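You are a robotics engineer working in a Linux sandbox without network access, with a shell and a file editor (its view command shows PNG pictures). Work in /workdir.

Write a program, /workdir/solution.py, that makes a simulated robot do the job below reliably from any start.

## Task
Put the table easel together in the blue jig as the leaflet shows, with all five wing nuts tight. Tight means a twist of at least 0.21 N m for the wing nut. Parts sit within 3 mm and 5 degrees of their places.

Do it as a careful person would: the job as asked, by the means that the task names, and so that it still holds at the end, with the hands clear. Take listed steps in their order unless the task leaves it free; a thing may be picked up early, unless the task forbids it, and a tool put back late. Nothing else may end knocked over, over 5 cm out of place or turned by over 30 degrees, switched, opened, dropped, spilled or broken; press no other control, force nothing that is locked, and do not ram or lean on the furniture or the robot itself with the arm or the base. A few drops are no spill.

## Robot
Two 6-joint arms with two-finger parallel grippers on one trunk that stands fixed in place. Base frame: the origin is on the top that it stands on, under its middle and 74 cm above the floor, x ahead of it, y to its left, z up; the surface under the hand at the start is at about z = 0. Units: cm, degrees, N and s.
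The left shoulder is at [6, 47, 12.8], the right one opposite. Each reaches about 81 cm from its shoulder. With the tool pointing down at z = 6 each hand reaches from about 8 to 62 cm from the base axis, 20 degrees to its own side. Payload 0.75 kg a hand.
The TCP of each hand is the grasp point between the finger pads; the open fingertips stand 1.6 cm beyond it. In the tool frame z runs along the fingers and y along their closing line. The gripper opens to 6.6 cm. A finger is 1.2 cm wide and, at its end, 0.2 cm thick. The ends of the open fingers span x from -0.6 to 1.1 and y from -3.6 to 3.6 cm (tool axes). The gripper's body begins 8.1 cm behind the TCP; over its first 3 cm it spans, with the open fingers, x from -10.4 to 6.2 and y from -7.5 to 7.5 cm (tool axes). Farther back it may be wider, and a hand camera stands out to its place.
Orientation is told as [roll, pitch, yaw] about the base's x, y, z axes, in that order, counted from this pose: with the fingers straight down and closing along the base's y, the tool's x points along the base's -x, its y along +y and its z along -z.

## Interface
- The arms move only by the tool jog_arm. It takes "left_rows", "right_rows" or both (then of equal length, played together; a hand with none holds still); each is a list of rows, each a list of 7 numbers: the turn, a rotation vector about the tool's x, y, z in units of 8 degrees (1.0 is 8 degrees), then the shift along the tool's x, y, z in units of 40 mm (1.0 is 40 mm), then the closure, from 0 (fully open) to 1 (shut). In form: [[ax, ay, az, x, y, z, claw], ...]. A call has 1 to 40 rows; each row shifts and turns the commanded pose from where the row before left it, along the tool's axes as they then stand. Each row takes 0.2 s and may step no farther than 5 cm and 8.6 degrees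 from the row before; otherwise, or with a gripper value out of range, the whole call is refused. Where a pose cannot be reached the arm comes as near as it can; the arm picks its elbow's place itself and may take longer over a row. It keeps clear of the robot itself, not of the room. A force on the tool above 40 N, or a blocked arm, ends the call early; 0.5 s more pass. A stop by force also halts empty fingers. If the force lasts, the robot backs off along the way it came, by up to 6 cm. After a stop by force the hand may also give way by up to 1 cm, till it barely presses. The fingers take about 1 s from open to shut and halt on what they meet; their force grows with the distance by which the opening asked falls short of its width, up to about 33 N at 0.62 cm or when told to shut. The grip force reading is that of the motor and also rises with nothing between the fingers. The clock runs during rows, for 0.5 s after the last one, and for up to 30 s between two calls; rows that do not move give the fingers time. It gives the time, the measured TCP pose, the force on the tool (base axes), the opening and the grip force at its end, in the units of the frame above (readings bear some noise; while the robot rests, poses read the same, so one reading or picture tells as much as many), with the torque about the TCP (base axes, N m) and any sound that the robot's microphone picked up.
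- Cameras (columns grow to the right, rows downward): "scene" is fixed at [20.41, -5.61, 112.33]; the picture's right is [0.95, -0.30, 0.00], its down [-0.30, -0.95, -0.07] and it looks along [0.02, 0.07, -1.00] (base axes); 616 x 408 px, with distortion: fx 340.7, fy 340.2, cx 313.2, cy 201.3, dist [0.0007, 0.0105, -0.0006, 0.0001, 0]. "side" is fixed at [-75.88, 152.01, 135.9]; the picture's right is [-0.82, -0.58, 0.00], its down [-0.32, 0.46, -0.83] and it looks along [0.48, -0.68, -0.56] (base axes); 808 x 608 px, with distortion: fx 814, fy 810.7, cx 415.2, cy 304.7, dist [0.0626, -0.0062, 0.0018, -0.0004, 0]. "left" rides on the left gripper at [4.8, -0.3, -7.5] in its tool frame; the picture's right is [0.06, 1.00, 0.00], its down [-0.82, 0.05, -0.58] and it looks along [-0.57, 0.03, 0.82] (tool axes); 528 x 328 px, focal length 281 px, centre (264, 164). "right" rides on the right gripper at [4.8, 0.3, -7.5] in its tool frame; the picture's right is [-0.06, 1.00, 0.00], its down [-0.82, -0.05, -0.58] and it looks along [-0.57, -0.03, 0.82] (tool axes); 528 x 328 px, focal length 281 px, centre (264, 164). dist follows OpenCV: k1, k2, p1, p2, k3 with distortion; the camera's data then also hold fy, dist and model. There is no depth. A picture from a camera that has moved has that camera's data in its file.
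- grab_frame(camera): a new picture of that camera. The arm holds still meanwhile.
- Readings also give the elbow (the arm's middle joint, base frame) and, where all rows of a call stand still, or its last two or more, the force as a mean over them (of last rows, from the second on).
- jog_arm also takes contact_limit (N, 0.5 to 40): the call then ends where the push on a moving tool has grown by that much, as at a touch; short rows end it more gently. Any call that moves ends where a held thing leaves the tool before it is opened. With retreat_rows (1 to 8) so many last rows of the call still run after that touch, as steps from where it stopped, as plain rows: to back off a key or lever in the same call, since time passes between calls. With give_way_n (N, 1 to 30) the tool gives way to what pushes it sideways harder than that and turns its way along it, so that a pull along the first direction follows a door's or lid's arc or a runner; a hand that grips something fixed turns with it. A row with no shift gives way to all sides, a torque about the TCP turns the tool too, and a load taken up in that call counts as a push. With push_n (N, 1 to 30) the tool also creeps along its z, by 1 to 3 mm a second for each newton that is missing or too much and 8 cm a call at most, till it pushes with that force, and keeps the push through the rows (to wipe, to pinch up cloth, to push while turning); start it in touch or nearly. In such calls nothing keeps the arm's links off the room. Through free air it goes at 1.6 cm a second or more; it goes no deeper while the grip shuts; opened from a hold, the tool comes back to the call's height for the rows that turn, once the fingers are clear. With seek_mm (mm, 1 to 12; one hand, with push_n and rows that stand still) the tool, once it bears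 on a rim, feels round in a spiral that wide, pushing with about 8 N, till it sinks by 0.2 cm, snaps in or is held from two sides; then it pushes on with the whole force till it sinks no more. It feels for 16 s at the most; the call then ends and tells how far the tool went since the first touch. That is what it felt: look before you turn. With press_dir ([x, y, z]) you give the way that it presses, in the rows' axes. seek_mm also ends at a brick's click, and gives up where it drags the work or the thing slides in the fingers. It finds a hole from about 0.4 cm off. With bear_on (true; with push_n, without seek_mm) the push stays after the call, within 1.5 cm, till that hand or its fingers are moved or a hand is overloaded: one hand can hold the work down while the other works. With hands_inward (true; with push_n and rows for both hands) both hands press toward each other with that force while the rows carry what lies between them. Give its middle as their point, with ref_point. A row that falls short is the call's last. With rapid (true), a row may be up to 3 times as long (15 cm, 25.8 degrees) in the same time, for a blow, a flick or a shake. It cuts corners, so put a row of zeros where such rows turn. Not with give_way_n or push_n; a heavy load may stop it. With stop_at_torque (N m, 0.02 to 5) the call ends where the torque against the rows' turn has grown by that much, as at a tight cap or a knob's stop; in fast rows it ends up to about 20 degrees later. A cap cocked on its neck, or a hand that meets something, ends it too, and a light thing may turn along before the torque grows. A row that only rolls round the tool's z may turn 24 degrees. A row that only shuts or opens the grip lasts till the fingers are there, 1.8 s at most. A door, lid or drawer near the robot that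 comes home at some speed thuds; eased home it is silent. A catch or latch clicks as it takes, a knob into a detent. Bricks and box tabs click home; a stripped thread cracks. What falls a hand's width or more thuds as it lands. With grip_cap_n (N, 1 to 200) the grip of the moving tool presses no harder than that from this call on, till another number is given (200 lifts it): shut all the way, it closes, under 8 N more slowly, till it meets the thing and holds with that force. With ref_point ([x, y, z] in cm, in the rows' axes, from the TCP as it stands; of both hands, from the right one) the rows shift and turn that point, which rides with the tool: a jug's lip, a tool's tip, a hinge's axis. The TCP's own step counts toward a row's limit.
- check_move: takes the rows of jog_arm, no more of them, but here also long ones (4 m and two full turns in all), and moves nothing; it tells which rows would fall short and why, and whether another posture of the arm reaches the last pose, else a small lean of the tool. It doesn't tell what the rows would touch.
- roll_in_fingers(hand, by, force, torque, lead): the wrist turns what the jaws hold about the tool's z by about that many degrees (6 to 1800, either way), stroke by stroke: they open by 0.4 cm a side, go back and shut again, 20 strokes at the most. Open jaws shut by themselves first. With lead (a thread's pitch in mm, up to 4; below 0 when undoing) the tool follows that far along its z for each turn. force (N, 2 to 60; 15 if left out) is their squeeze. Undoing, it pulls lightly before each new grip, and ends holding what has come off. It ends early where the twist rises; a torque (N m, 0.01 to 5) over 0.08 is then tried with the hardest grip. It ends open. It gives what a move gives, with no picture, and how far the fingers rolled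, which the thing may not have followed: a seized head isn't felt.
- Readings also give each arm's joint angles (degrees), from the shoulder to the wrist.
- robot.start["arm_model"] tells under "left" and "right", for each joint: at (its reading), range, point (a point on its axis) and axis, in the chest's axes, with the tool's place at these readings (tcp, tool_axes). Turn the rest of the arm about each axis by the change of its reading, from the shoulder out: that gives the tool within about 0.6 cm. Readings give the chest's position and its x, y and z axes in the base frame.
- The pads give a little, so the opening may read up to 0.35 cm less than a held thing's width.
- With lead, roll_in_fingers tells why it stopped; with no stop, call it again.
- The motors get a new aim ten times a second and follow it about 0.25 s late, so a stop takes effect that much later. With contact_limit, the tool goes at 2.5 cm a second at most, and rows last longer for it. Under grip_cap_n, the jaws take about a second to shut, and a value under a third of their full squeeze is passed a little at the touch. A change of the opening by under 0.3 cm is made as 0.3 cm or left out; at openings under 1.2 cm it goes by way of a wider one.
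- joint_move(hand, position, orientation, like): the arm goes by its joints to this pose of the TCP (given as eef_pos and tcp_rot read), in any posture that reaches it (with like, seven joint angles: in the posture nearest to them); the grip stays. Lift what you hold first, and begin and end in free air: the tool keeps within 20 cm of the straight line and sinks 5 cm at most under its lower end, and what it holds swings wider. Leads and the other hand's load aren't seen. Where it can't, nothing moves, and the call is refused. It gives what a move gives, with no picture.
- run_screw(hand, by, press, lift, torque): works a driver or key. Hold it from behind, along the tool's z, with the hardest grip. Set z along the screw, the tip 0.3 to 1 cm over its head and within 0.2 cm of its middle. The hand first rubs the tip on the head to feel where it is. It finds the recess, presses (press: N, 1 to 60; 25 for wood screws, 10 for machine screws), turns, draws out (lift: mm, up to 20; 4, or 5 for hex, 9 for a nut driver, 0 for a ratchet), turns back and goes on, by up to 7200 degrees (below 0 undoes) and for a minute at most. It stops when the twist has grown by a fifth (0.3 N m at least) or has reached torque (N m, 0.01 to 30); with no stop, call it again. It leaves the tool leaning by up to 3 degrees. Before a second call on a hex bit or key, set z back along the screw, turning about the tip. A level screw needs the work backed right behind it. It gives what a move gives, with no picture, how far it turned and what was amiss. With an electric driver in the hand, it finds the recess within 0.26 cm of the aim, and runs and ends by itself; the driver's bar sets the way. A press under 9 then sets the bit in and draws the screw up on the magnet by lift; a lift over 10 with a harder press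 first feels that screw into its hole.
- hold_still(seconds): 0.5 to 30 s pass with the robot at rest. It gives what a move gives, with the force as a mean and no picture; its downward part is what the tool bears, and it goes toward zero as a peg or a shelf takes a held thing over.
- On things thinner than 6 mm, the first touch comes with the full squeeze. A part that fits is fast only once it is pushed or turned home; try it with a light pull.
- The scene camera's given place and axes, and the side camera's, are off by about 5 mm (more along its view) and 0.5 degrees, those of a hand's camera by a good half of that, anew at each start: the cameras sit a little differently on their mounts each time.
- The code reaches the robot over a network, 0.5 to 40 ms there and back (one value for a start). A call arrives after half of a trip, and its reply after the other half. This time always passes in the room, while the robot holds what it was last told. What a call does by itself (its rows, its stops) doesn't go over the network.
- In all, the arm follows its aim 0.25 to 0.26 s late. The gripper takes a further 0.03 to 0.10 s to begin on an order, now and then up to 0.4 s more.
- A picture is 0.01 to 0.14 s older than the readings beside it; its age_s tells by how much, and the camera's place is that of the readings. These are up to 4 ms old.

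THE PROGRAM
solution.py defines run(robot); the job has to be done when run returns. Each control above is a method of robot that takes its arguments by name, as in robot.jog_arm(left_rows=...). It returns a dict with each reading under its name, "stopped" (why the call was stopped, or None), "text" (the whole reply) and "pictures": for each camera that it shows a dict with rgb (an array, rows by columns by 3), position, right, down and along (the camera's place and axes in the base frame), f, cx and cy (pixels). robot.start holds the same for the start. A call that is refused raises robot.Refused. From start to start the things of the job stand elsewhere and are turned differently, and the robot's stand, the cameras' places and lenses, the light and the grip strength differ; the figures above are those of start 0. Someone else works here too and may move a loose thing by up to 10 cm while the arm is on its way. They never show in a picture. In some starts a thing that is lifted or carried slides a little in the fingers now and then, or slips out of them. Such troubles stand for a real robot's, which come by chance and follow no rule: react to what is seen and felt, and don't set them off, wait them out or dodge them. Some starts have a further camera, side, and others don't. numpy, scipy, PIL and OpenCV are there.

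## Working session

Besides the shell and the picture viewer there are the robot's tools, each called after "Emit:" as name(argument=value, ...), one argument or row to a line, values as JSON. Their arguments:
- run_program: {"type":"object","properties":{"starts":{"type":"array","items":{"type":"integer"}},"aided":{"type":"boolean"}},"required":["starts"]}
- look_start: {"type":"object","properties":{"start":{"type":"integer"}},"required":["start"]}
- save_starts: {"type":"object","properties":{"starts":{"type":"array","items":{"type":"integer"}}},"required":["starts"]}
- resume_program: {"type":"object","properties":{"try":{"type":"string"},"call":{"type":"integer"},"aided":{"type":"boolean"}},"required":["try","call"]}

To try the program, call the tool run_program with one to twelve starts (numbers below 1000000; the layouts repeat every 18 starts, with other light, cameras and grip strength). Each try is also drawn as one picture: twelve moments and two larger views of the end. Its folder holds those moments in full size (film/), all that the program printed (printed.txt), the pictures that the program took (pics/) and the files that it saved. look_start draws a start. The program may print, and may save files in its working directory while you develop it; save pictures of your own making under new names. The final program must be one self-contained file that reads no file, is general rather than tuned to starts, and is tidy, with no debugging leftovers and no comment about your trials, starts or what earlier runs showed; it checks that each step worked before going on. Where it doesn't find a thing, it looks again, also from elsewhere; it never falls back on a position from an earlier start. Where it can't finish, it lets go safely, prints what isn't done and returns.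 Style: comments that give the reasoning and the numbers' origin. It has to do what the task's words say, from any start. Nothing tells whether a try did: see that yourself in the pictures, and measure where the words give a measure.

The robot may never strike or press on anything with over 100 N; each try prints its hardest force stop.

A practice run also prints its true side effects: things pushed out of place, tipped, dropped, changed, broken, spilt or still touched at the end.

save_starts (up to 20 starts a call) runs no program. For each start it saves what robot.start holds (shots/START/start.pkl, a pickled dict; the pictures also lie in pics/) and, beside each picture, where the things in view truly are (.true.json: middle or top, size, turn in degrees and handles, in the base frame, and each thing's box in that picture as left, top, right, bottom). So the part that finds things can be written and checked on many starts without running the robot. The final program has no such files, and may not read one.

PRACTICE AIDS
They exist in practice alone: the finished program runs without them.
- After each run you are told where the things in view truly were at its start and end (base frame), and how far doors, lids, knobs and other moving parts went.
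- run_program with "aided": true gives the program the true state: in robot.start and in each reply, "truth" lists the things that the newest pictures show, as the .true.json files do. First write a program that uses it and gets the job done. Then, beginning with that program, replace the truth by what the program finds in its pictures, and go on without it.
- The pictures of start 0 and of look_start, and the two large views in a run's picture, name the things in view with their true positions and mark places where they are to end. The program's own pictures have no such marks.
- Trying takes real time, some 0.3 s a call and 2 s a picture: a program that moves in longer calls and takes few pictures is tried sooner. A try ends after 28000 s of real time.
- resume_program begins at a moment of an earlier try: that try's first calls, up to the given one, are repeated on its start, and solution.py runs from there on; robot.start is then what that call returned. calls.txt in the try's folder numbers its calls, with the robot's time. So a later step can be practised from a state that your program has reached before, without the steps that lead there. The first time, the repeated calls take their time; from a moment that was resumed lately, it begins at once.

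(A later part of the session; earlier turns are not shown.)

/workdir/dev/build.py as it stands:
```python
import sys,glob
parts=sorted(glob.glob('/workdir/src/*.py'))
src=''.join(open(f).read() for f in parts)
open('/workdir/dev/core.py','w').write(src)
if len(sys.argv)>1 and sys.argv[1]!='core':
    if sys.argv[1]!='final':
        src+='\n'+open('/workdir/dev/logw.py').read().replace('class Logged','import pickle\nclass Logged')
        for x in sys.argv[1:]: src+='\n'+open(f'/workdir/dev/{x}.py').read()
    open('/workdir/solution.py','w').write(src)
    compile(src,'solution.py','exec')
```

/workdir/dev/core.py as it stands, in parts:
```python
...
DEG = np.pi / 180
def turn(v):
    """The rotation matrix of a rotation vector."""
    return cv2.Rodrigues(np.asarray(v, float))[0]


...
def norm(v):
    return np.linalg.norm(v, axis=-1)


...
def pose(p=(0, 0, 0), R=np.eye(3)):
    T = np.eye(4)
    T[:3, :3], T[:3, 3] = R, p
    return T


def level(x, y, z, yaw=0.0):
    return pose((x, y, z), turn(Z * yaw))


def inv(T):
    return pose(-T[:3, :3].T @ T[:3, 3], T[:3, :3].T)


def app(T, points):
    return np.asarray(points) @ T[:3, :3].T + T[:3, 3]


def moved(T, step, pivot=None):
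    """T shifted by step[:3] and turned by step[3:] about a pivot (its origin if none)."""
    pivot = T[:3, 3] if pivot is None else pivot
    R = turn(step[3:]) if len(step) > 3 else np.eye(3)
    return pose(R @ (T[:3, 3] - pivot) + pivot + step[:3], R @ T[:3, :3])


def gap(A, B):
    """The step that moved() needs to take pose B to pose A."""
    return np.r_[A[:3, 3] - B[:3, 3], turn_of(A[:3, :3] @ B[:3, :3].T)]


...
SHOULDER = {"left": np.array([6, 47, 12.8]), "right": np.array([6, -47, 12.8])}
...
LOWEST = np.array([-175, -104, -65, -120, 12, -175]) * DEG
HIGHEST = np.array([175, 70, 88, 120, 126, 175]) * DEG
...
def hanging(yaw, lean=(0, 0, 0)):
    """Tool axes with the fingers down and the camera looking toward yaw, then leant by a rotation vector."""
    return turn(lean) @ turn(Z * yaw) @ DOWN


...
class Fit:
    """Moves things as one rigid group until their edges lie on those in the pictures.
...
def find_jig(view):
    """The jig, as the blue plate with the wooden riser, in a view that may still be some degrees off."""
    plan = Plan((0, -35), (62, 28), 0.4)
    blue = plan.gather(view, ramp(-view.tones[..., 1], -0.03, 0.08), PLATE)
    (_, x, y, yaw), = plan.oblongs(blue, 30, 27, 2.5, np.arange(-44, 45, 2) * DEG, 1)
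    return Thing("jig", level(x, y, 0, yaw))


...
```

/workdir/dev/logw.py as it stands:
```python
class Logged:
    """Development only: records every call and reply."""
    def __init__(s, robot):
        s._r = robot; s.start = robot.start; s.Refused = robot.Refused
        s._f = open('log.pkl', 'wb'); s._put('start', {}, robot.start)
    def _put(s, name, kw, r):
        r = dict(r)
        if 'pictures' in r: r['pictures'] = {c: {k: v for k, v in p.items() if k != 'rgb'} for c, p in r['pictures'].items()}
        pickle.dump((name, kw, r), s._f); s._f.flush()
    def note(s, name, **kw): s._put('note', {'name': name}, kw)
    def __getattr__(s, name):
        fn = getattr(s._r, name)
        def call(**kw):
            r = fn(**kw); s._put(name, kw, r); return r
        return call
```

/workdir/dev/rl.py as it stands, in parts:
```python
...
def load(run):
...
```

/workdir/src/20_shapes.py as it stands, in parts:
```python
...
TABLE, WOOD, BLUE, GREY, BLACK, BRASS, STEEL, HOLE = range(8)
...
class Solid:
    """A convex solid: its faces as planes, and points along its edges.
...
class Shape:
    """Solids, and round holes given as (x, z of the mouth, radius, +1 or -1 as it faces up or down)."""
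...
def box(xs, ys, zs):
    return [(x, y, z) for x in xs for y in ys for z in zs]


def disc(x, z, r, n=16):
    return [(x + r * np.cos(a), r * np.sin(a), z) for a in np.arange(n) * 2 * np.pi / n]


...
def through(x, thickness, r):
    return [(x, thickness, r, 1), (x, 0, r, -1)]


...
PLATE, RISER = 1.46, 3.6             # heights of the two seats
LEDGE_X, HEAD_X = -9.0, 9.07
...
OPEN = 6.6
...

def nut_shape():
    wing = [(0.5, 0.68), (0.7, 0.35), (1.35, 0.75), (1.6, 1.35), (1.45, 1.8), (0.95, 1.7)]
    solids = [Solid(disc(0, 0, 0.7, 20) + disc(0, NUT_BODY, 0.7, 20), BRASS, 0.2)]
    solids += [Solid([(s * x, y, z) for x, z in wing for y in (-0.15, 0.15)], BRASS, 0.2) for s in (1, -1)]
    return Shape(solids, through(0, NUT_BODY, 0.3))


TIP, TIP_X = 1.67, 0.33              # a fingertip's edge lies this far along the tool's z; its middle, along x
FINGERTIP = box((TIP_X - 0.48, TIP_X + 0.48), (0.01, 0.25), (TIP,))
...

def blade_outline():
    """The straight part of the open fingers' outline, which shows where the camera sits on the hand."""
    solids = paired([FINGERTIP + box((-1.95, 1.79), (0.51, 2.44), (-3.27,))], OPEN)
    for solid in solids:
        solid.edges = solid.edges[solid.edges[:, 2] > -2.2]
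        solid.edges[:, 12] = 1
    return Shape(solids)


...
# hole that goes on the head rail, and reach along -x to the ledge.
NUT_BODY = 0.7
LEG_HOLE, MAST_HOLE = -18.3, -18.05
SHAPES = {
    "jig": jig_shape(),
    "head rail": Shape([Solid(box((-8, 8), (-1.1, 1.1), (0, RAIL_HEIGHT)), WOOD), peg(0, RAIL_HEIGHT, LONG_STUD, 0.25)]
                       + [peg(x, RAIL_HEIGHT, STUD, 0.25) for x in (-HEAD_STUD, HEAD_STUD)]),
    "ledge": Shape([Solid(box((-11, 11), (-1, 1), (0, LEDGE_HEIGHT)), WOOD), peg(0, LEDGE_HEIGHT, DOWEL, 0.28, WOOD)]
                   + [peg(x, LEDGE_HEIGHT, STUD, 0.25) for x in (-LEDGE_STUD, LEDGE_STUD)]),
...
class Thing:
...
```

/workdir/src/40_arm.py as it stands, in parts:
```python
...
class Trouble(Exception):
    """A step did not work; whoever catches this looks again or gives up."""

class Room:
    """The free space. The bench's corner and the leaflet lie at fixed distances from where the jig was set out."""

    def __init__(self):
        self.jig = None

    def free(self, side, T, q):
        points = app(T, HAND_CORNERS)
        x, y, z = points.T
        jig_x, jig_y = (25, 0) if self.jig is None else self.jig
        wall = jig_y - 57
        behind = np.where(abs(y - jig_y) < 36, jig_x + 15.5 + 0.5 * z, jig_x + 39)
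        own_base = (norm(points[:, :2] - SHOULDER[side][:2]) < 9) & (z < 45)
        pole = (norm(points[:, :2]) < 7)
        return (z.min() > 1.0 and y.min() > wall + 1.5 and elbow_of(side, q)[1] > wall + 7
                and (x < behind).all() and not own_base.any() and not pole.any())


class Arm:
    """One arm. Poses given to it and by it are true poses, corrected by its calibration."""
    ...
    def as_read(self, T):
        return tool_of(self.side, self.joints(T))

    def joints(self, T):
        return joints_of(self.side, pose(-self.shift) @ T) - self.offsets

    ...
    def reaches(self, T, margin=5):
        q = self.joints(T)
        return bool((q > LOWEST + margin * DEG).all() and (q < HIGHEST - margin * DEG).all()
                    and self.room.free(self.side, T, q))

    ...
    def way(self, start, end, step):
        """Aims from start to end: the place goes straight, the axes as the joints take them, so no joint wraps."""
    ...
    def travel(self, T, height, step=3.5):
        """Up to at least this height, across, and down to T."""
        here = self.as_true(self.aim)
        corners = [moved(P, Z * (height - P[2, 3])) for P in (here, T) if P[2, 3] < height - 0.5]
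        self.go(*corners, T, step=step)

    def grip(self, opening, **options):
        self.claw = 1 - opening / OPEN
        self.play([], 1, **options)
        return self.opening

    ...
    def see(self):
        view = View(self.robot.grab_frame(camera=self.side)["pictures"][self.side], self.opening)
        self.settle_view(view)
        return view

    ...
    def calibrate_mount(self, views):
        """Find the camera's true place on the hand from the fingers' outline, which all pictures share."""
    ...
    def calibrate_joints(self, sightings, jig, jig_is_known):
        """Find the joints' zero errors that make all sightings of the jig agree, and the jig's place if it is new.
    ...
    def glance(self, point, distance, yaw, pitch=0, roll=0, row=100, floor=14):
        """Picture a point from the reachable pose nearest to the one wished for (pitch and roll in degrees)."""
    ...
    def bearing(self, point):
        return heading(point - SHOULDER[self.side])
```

View /workdir/v/a.png

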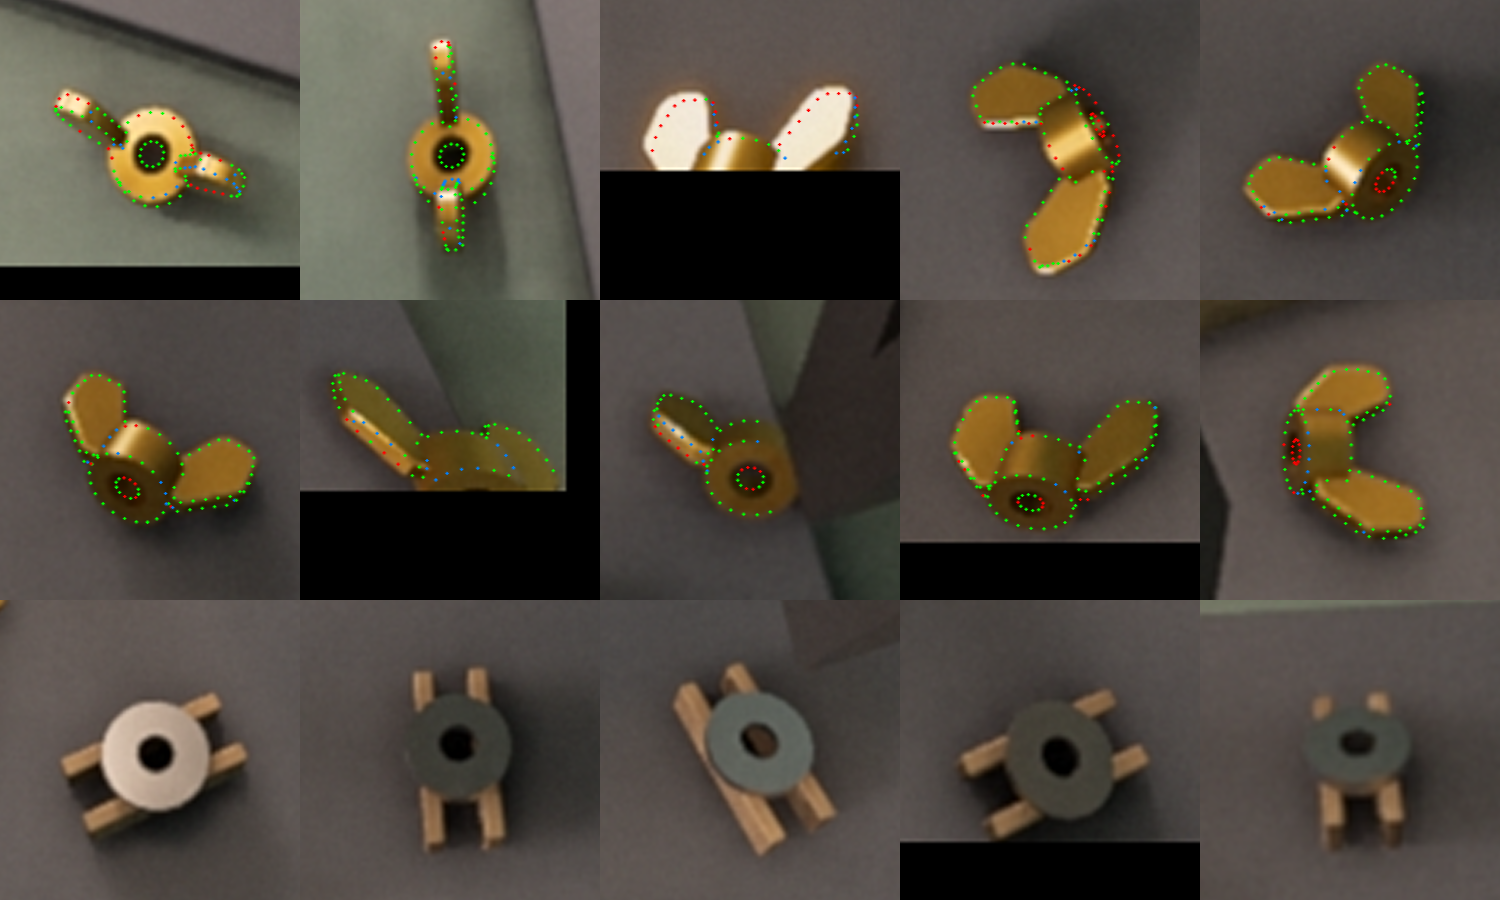

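View /workdir/start0/pics/000_scene.png

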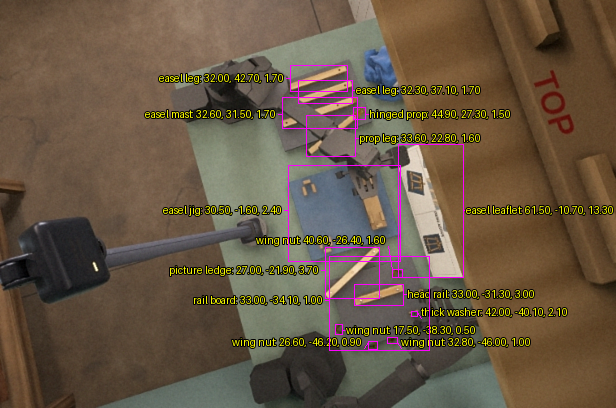

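```bash
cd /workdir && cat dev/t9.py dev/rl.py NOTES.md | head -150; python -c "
import json
for t in json.load(open('shots/0/pics/000_scene.true.json'))['things']: print({k:v for k,v in t.items() if k!='box'})"
```

```text
from off import *
import copy
S=pickle.load(open('cams5.pkl','rb'))[3]; byid={c['id']:c for c in S}
A,V,truth=fake('/workdir/runs/004_start11'); vs=[v for v in V['right'] if v.id>=34]
for v in vs: v.T=byid[v.id]['T']
truth.append(dict(name='easel jig',centre=[30.5,-1.6,2.4],yaw=-90,tilt=0))
W=true_things(truth,level(30.5,-1.6,0)); nuts=[t for t in W if t.kind=='nut']; W=[t for t in W if t.kind!='nut']
def make(p):
    wing=p[:12].reshape(6,2); h,r,t,hole=p[12:]
    solids = [Solid(disc(0, 0, r, 20) + disc(0, h, r, 20), BRASS, 0.2)]
    solids += [Solid([(s * x, y, z) for x, z in wing for y in (-t, t)], BRASS, 0.2) for s in (1, -1)]
    return Shape(solids, through(0, h, hole))
sets=[]
for n in nuts:
    best=None
    for flip in (0,1):
        th=Thing('nut',moved(n.T,np.r_[0,0,0,0,0,np.pi*flip],n.middle))
        mine=[copy.copy(v) for v in vs if v.shows(v.pixel(n.middle)) and norm(v.T[:3,3]-n.middle)<23]
        f=Fit([(v,th) for v in mine],W,(.3,.3,.3,10,10,10),(6,6,4,4,3,3))
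        print(flip,round(f.score,2),end='; ')
        if best is None or f.score>best[0]: best=(f.score,th,mine)
    sets.append((best[1],best[2],W))
p=geofit(make,[0.5,0.68,0.7,0.35,1.35,0.75,1.6,1.35,1.45,1.8,0.95,1.7,.7,.7,.15,.3],sets,(4,4,4,3,3,3,2,2,2,2))
ims=[]
for th,mine,_ in sets:
    th.shape=make(p); print(np.degrees(np.arccos(th.T[2,2])).round(1),th.middle,app(th.T,th.shape.corners)[:,2].min().round(2))
    ims+=[crop(v,th.middle,[th],W,size=300) for v in mine[:2]]
wa=[t for t in W if t.kind=='washer'][0]
ims+=[crop(v,wa.middle,[],W,size=300,half=2.6) for v in sorted([v for v in vs if v.shows(v.pixel(wa.middle))],key=lambda v:norm(v.T[:3,3]-wa.middle))[:5]]
grid(ims,5)
import pickle, glob, os, cv2, numpy as np
def load(run):
    d = run if os.path.isdir(run) else sorted(glob.glob(f'/workdir/runs/{int(run):03d}_*'))[0]
    out=[]; f=open(d+'/log.pkl','rb')
    while True:
        try: out.append(pickle.load(f))
        except EOFError: break
    files=[x for x in sorted(glob.glob(d+'/pics/*.png'), key=lambda x:int(os.path.basename(x).split('_')[0])) if not os.path.basename(x).startswith('000')]
    k=0; last=None
    for name,kw,r in out:
        if 'clock' in r: last=r
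        if name=='grab_frame':
            r['file']=files[k]; k+=1; r['last']=last
    return out
def pics(run):
    res=[]
    for name,kw,r in load(run):
        if name=='grab_frame':
            p=dict(r['pictures'][kw['camera']]); p['side']=kw['camera']; p['file']=r['file']; p['last']=r['last']; p['truth']=r.get('truth')
            p['id']=int(os.path.basename(r['file']).split('_')[0])
            res.append(p)
    return res
def rgb(p): return cv2.imread(p['file'])[...,::-1].copy()
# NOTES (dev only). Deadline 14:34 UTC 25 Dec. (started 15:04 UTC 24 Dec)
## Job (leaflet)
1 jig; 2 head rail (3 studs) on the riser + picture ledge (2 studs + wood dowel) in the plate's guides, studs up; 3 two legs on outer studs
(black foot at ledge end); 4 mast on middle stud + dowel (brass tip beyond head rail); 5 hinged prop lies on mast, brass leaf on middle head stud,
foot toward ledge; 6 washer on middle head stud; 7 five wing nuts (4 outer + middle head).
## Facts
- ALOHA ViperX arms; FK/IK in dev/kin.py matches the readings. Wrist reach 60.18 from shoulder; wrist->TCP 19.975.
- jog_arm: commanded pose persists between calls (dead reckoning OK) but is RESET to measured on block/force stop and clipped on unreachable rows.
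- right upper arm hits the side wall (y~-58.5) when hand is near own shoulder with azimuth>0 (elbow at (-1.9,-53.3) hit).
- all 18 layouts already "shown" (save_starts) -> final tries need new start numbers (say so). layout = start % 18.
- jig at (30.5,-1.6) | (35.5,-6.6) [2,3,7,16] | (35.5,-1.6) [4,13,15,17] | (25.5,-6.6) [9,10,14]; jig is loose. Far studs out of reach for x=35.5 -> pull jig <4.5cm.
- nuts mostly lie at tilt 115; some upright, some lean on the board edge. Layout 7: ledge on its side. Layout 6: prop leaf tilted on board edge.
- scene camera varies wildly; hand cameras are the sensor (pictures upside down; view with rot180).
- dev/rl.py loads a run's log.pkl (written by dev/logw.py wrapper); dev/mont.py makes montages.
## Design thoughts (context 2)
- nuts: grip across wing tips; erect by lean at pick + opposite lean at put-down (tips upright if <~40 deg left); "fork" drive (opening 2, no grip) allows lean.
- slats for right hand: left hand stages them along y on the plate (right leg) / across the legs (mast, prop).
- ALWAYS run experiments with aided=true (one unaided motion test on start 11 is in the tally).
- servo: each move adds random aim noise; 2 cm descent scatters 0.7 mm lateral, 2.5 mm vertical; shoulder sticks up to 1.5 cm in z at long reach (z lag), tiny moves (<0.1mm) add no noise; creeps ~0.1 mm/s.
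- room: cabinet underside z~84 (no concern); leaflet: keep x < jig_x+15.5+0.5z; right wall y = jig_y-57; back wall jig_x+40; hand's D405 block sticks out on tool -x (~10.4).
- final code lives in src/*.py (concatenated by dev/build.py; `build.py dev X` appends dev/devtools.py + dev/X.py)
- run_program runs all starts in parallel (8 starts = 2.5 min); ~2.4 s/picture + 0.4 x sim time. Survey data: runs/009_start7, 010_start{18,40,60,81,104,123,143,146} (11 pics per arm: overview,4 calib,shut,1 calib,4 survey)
{'name': 'picture ledge', 'centre': [27.0, -21.9, 3.7], 'size': [22.0, 2.0, 5.3], 'yaw': -154.0, 'tilt': 11, 'foot_top_z': [0.0, 7.3]}
{'name': 'head rail', 'centre': [33.0, -31.3, 3.0], 'size': [16.0, 2.2, 3.7], 'yaw': 0.0, 'tilt': 0, 'foot_top_z': [1.1, 4.8]}
{'name': 'easel leg', 'centre': [32.0, 42.7, 1.7], 'size': [2.0, 26.1, 1.1], 'yaw': -88.0, 'tilt': 0, 'foot_top_z': [1.1, 2.2]}
{'name': 'easel leg', 'centre': [32.3, 37.1, 1.7], 'size': [2.0, 26.1, 1.1], 'yaw': -88.0, 'tilt': 0, 'foot_top_z': [1.1, 2.2]}
{'name': 'easel mast', 'centre': [32.6, 31.5, 1.7], 'size': [2.2, 26.3, 1.1], 'yaw': -88.0, 'tilt': 0, 'foot_top_z': [1.1, 2.2]}
{'name': 'hinged prop', 'centre': [44.9, 27.3, 1.5], 'size': [2.0, 4.1, 0.8], 'yaw': -68.0, 'tilt': 0, 'foot_top_z': [1.1, 1.9]}
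{'name': 'thick washer', 'centre': [42.0, -40.1, 2.1], 'size': [1.8, 1.8, 0.3], 'yaw': -90.0, 'tilt': 0, 'foot_top_z': [1.9, 2.2]}
{'name': 'wing nut', 'centre': [17.5, -38.3, 0.5], 'size': [3.2, 1.4, 1.8], 'yaw': -100.0, 'tilt': 115, 'foot_top_z': [-0.5, 1.5]}
{'name': 'wing nut', 'centre': [26.6, -46.2, 0.9], 'size': [3.2, 1.4, 1.8], 'yaw': -134.0, 'tilt': 74, 'foot_top_z': [-0.7, 2.5]}
{'name': 'wing nut', 'centre': [40.6, -26.4, 1.6], 'size': [3.2, 1.4, 1.8], 'yaw': 7.0, 'tilt': 115, 'foot_top_z': [0.6, 2.6]}
{'name': 'wing nut', 'centre': [32.8, -46.0, 1.0], 'size': [3.2, 1.4, 1.8], 'yaw': 153.0, 'tilt': 64, 'foot_top_z': [-0.6, 2.5]}
{'name': 'wing nut', 'centre': [46.3, -34.8, 1.6], 'size': [3.2, 1.4, 1.8], 'yaw': 20.0, 'tilt': 123, 'foot_top_z': [0.3, 2.9]}
{'name': 'easel jig', 'centre': [30.5, -1.6, 2.4], 'size': [27.0, 30.0, 4.7], 'yaw': -90.0, 'tilt': 0, 'foot_top_z': [0.0, 4.7]}
{'name': 'rail board', 'centre': [33.0, -34.1, 1.0], 'size': [23.0, 28.0, 1.9], 'yaw': -90.0, 'tilt': 0, 'foot_top_z': [0.0, 1.9]}
{'name': 'prop leg', 'centre': [33.6, 22.8, 1.6], 'moves': 'turns', 'axis': [-0.38, 0.93, 0.0], 'pivot': [43.0, 26.6, 1.7], 'now': 0.0, 'shut_open': [0.0, 30.0]}
{'name': 'easel leaflet', 'centre': [61.5, -10.7, 13.3], 'size': [42.0, 19.3, 26.5], 'yaw': -91.0, 'tilt': 0, 'foot_top_z': [0.0, 26.5]}
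```

```bash
cd /workdir && python - <<'E'
import re
s=open('src/20_shapes.py').read()
a=s.index('def nut_shape'); b=s.index('TIP, TIP_X')
s=s[:a]+'''NUT_BODY, WING_TIP = 0.68, (1.6, 1.22)      # the body's height and radius; a wing's outermost point


def nut_shape():
    wing = [(0.43, 0.79), (0.72, 0.15), (1.45, 0.7), WING_TIP, (1.48, 1.75), (0.93, 1.76)]
    solids = [Solid(disc(0, 0, NUT_BODY, 20) + disc(0, NUT_BODY, NUT_BODY, 20), BRASS, 0.2)]
    solids += [Solid([(s * x, y, z) for x, z in wing for y in (-0.12, 0.12)], BRASS, 0.2) for s in (1, -1)]
    return Shape(solids, through(0, NUT_BODY, 0.23))


'''+s[b:]
s=s.replace('NUT_BODY = 0.7\n','')
s=s.replace('''def blade_outline():''','''def blade_points(opening):
    """Points on the lowest 5 cm of both fingers, for checking what they would touch."""
    tip, root = np.array(FINGERTIP), np.array(box((-1.95, 1.79), (0.51, 2.44), (-3.27,)))
    rings = np.concatenate([tip + share * (root - tip) for share in (0, 0.1, 0.2, 0.35, 0.5, 0.75, 1)]).reshape(-1, 2, 2, 3)
    points = np.concatenate([rings[:, 0] + share * (rings[:, 1] - rings[:, 0]) for share in (0, 0.25, 0.5, 0.75, 1)]).reshape(-1, 3)
    points = points + Y * opening / 2
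    return np.vstack([points, points * (1, -1, 1)])


def blade_outline():''')
open('src/20_shapes.py','w').write(s)

s=open('src/40_arm.py').read()
s=s.replace('''    def grip(self, opening, **options):''','''    def miss(self, T):
        """The step that the tool still has to make to T, by the readings."""
        return gap(self.as_read(T), self.read)

    def nudge(self, step):
        stopped = self.play([moved(self.aim, step)], 1)
        if stopped:
            raise Trouble(f"the {self.side} arm was stopped: {stopped}")

    def steer(self, T, within=0.06, way=-Z, tries=8):
        """Bring the tool onto the line through T along way. The soft joints rest off their aim, so the aim is moved."""
        for _ in range(tries):
            aside = self.miss(T)
            aside[:3] -= way * (aside[:3] @ way)
            if norm(aside[:3]) < within and norm(aside[3:]) * 8 < within:
                break
            self.nudge(limited(0.7 * aside))

    def approach(self, T, within=0.06, way=-Z, press=0.7):
        """Go along way to T in ever shorter steps, steering all the time. Gives how far short of T something halted it.

        The force reading drowns in friction, so a touch is told by the tool
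        staying behind while its aim goes on by press."""
        behind = 0
        for _ in range(40):
            aside = self.miss(T)
            ahead = aside[:3] @ way
            if ahead < 0.05 or behind > press:
                break
            aside[:3] -= way * ahead
            forward = min(ahead, max(0.2, 0.35 * ahead))
            if norm(aside[:3]) > 2 * within + 0.15 * ahead:
                forward /= 2
            self.nudge(limited(0.6 * aside + np.r_[forward * way, 0, 0, 0]))
            behind = max(0, behind + 0.8 * forward - (ahead - self.miss(T)[:3] @ way))
        return self.miss(T)[:3] @ way

    def withdraw(self, distance, way=Z):
        """Leave along a straight line, keeping the correction that the aim has gathered."""
        n = int(np.ceil(distance / 0.8))
        stopped = self.play([moved(self.aim, way * distance * (k + 1) / n) for k in range(n)], 1)
        if stopped:
            raise Trouble(f"the {self.side} arm was stopped: {stopped}")

    def grip(self, opening, **options):''')
s=s.replace('''class Room:''','''def limited(step):
    """A step cut down to what one row may do."""
    return step / max(1, norm(step[:3]) / 3, norm(step[3:]) / DEG / 7)


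class Room:''')
open('src/40_arm.py','w').write(s)
E
cat > src/50_job.py <<'E'

# ------------------------------------------------------------------ handling

def grasp(point, yaw, lean=0):
    """The tool's pose in a part's frame: the middle of the fingertips at point, the camera looking toward yaw.

    A negative lean (degrees, about the closing line) lowers the camera's side of the hand."""
    R = hanging(yaw) @ turn(Y * lean * DEG)
    return pose(np.asarray(point, float) - R @ (TIP_X, 0, TIP), R)


def raised(T, height):
    return moved(T, Z * height)


CARRY = 8.8      # a carried part's underside stays this high: above the tallest stud with its nut


class Hold:
    """One way to hold a part: the arm, the tool's pose G in the part's frame, and the openings before and after."""

    def __init__(self, arm, G, width, opening):
        self.arm, self.G, self.width, self.opening = arm, G, width, opening


class Bench:
    """Both arms, and what is known of the things around them."""

    def __init__(self, robot):
        self.room = Room()
        self.right, self.left = self.arms = [Arm(robot, side, self.room) for side in ("right", "left")]
        self.jig, self.built, self.loose, self.boards = None, [], [], []
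        self.busy = set(self.arms)

    @property
    def world(self):
        return [self.jig] + self.built + self.loose + self.boards

    def use(self, arm):
        """Send the other arm out of the way, to a place over its own side of the table."""
        for other in self.busy - {arm}:
            s = np.sign(SHOULDER[other.side][1])
            other.travel(pose((30, s * 36, 24), hanging(-s * 20 * DEG)), 20)
        self.busy = {arm}
        return arm

    # -------------------------------------------------------------- looking

    def calibrate(self, arm):
        """Look at the jig from six sides, to find the errors of this arm's joints and camera."""
        self.use(arm).grip(OPEN)
        known, s = self.jig is not None, np.sign(SHOULDER[arm.side][1])
        middle = np.array([30, -4, PLATE])
        views = [arm.glance(middle, 36, arm.bearing(middle), row=130)]
        arm.calibrate_mount(views)
        seen = find_jig(views[0])
        fit = Fit([(views[0], seen)], [], (2, 2, 2, 4, 4, 4), (20, 16, 12, 10, 8, 6, 4, 3, 2, 2))
        sightings = [(views[0], seen.T, fit.information)]
        if not known:
            self.jig = Thing("jig", seen.T)
        arm.calibrate_joints(sightings, self.jig, known)
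        for x, y, distance, swing, pitch, roll in ((7, 5, 21, -55, 0, 0), (6, -2, 24, 10, -20, 0), (-7, -4, 23, -25, 0, 20),
                                                   (-7, 6, 20, 60, 0, 0), (0, 6, 24, 140, 15, -15)):
            if not known:
                self.room.jig = self.jig.T[:2, 3]
            point = app(self.jig.T, (x, s * y, 2))
            views.append(arm.glance(point, distance, arm.bearing(point) - s * swing * DEG, pitch, roll))
            seen = Thing("jig", self.jig.T)
            fit = Fit([(views[-1], seen)], [], (1, 1, 1, 2, 2, 2), (14, 10, 8, 6, 4, 3, 2, 2))
            if fit.score > 0.5:
                sightings.append((views[-1], seen.T, fit.information))
                arm.calibrate_joints(sightings, self.jig, known)
        arm.calibrate_mount(views)
        arm.calibrate_joints(sightings, self.jig, known)

    def track_jig(self, view):
        """Move the jig, with all that is built in it, to where this view shows it."""
        fit = Fit([(view, thing) for thing in [self.jig] + self.built], self.world, (0.4, 0.4, 0.15, 0.3, 0.3, 1),
                  (14, 10, 6, 4, 3, 2))
        return fit

    def feel_hold(self, view, hold, part):
        """Measure how the part sits between the fingers. The pads fix it across; it may have slid or tipped along them."""
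        part.T = view.tool @ inv(hold.G)
        fit = Fit([(view, part)], self.world, (0.3, 0.05, 0.2, 1, 4, 0.7), (12, 8, 6, 4, 3, 2), view.tool[:3, :3])
        hold.G = inv(part.T) @ view.tool
        return fit

    # -------------------------------------------------------------- planning

    def clearance(self, T, openings, part):
        """The fingers' least distance from everything but the part."""
        points = app(T, np.vstack([blade_points(opening) for opening in openings]))
        near = [thing for thing in self.world if thing is not part and norm(thing.middle - T[:3, 3]) < thing.shape.radius + 9]
        return min([points[:, 2].min()] + [thing.distance(points).min() for thing in near])

    def strain(self, arm, T, lift):
        """How awkward it is for the arm to work at T and up to lift above it; infinite where it cannot."""
        if not (arm.reaches(T) and arm.reaches(raised(T, lift), 2)):
            return np.inf
        q = arm.joints(T)
        return (np.maximum(0, 1 - np.minimum(q - LOWEST, HIGHEST - q) / (25 * DEG)) ** 2).sum()

    def best_hold(self, part, start, goals, grasps, arms):
        """The cheapest (cost, hold, goal) that takes the part from start to one of the goals."""
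        best = np.inf, None, None
        for arm in arms:
            for G, width, cost in grasps:
                cost += self.strain(arm, start @ G, 5)
                if cost < best[0]:
                    room, opening = max((min(self.clearance(start @ G, (width, width + play), part), 0.2) + 0.05 * play, width + play)
                                        for play in (0.8, 1.2, 1.8))
                    cost += 10 * (0.3 - room)
                    for goal in goals:
                        total = cost + self.strain(arm, goal @ G, 3)
                        if total < best[0]:
                            best = total, Hold(arm, G, width, opening), goal
        return best

    # -------------------------------------------------------------- taking and setting down

    def pick(self, hold, part):
        arm = self.use(hold.arm)
        arm.claw = 1 - hold.opening / OPEN
        arm.travel(raised(part.T @ hold.G, 4), CARRY + 3)
        view = arm.see()
        fit = Fit([(view, part)], self.world, (0.6, 0.6, 0.3, 2, 2, 3), (20, 14, 10, 6, 4, 3, 2, 2))
        note("pick", part, view, fit)
        T = part.T @ hold.G
        arm.steer(T, 0.15)
        short = arm.approach(T, 0.08)
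        arm.grip(0)
        note("gripped", short=short, opening=arm.opening, miss=arm.miss(T))
        hold.G = inv(part.T) @ arm.T
        arm.withdraw(3)

    def set_down(self, hold, part, seat, depth):
        """Lower the held part into its seat; seat() gives its pose there, and depth how far it sinks once it meets."""
        arm = hold.arm
        arm.travel(raised(seat() @ hold.G, depth + 1.5), CARRY + (part.T @ hold.G)[2, 3] - part.T[2, 3])
        for height in (depth + 0.5, -0.1):
            view = arm.see()
            fit = self.feel_hold(view, hold, part)
            note("held", part, view, fit, G=gap(hold.G, hold.G0))
            fit = self.track_jig(view)
            note("jig", None, view, fit, off=gap(seat(), part.T))
            T = raised(seat() @ hold.G, height)
            arm.steer(T)
            short = arm.approach(T)
            note("lowered", short=short, miss=arm.miss(T), force=arm.force)
        arm.grip(hold.width + 1.2)
        part.T = seat()
        arm.withdraw(3.5)
        view = arm.see()
        self.track_jig(view)
        fit = Fit([(view, part)], self.world, (0.2, 0.2, 0.3, 2, 2, 1), (10, 6, 4, 3, 2, 2))
        note("placed", part, view, fit, off=gap(part.T, seat()))
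        self.loose.remove(part)
        self.built.append(part)
E
cat > dev/d.py <<'E'
import os,time
np.set_printoptions(precision=2,suppress=True,linewidth=220)
_notes=open('notes.txt','w'); _B=[None]; _n=[0]
NAME={'picture ledge':'ledge','head rail':'head rail','easel leg':'leg','easel mast':'mast','hinged prop':'prop','thick washer':'washer','wing nut':'nut','rail board':'rail board','leg board':'leg board','easel jig':'jig'}
def _fmt(k,v):
    if isinstance(v,np.ndarray) and v.shape==(6,): v=np.r_[v[:3],v[3:]/DEG]
    if isinstance(v,np.ndarray): return k+'='+','.join(f'{x:.2f}' for x in v.ravel())
    return f'{k}={v:.2f}' if isinstance(v,float) else f'{k}={v}'
def note(what,part=None,view=None,fit=None,**kw):
    s=f'[{Logged.calls}|{Logged.clock:.0f}s] {what} '+(part.kind+' ' if part else '')
    if fit is not None: s+=f'{fit.score:.2f}/{fit.count} '
    if view is not None:
        _n[0]+=1; s+=f'#{_n[0]} '; b=_B[0]
        pickle.dump((view.rgb,view.opening,view.T,view.tool,view.f,view.centre,[(t.kind,t.T,t is part) for t in b.world]),open(f'v{_n[0]:03d}.pkl','wb'))
    _notes.write(s+' '.join(_fmt(k,v) for k,v in kw.items())+'\n'); _notes.flush()
def true_things(truth,jigT):
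    j=[t for t in truth if t['name']=='easel jig'][0]; C=jigT@inv(level(*j['centre'][:2],0,(j['yaw']+90)*DEG)); out=[]
    for t in truth:
        k=NAME.get(t['name'])
        if not k or k=='jig': continue
        yaw=(t['yaw']+(0 if k in('ledge','head rail','nut','washer') else 90))*DEG; R=turn(Z*yaw)
        if k=='nut' or t['tilt']>60: R=R@turn(X*t['tilt']*DEG)
        m=SHAPES[k].middle.copy()
        if k=='prop': m=np.array([-1.02,0,.4])
        if k=='rail board': m[2]=.95
        out.append(Thing(k,C@pose(np.array(t['centre'])-R@m,R)))
    return out
def seed(b,robot):
    import json
    n=int(os.getcwd().split('start')[-1].split('_')[0])%18
    T={}
    for f in ('scene','left','right','side'):
        f=f'/workdir/shots/{n}/pics/000_{f}.true.json'
        if os.path.exists(f):
            for t in json.load(open(f))['things']: T[t['name'],tuple(t['centre'])]=t
    th=true_things(list(T.values()),b.jig.T)
    b.boards=[t for t in th if 'board' in t.kind]; b.loose=[t for t in th if 'board' not in t.kind]
def checkpoint(b,name):
    st={k:v for k,v in b.__dict__.items() if k not in('arms','left','right','busy','room')}
    st['_arms']={a.side:{k:v for k,v in a.__dict__.items() if k not in('robot','room')} for a in b.arms}; st['_busy']=[a.side for a in b.busy]; st['_room']=b.room.jig
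    def enc(v):
        if isinstance(v,Thing): return ('Thing',id(v),v.kind,v.T)
        if isinstance(v,list): return [enc(x) for x in v]
        if isinstance(v,dict): return {k:enc(x) for k,x in v.items()}
        return v
    pickle.dump(enc(st),open(f'ck_{name}.pkl','wb')); note('CHECKPOINT '+name)
def restore(b,path):
    seen={}
    def dec(v):
        if isinstance(v,tuple) and len(v)==4 and isinstance(v[0],str) and v[0]=='Thing': return seen.setdefault(v[1],Thing(v[2],v[3]))
        if isinstance(v,list): return [dec(x) for x in v]
        if isinstance(v,dict): return {k:dec(x) for k,x in v.items()}
        return v
    st=dec(pickle.load(open(path,'rb')))
    for a in b.arms: a.__dict__.update(st['_arms'][a.side])
    b.busy={a for a in b.arms if a.side in st['_busy']}; b.room.jig=st['_room']
    b.__dict__.update({k:v for k,v in st.items() if k[0]!='_'})
E
python - <<'E'
s=open('/workdir/dev/logw.py').read()
s=s.replace('''    def __init__(s, robot):''','''    calls = 0; clock = 0
    def __init__(s, robot):''').replace("r = fn(**kw); s._put","r = fn(**kw); Logged.calls += 1; Logged.clock = r.get('clock', Logged.clock); s._put")
open('/workdir/dev/logw.py','w').write(s)
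E
cat > dev/e1.py <<'E'
def run(robot):
    robot=Logged(robot); b=_B[0]=Bench(robot)
    b.calibrate(b.right); seed(b,robot)
    for kind,x,z,width,tip in (('ledge',LEDGE_X,PLATE,2.0,1.2),('head rail',HEAD_X,RISER,2.2,0.3)):
        part=[t for t in b.loose if t.kind==kind][0]
        grasps=[(grasp((s,0,tip),yaw,lean),width,0.1*abs(s)+(lean/40)**2) for s in (0,-1.5,1.5) for yaw in (0,np.pi) for lean in (0,-10,10,-20,20,-30)]
        goals=[b.jig.T@level(x,0,z,s*90*DEG) for s in (1,-1)]
        cost,hold,goal=b.best_hold(part,part.T,goals,grasps,[b.right]); hold.G0=hold.G
        note('plan',part,cost=cost,at=hold.G[:3,3],z=hold.G[:3,2],open=hold.opening,look=-(goal@hold.G)[:3,0])
        own=inv(b.jig.T)@goal
        b.pick(hold,part); b.set_down(hold,part,lambda:b.jig.T@own,0.9)
    checkpoint(b,'rails')
    b.use(None)
E
python dev/build.py d e1 && sed -n 1,12p runs/010_start18/calls.txt
```

```text
1 3.0 s jog_arm
2 5.7 s jog_arm
3 5.7 s grab_frame
4 8.5 s jog_arm
5 8.5 s grab_frame
6 11.4 s jog_arm
7 11.4 s grab_frame
8 13.8 s jog_arm
9 13.8 s grab_frame
10 17.6 s jog_arm
11 17.6 s grab_frame
12 19.1 s jog_arm
```

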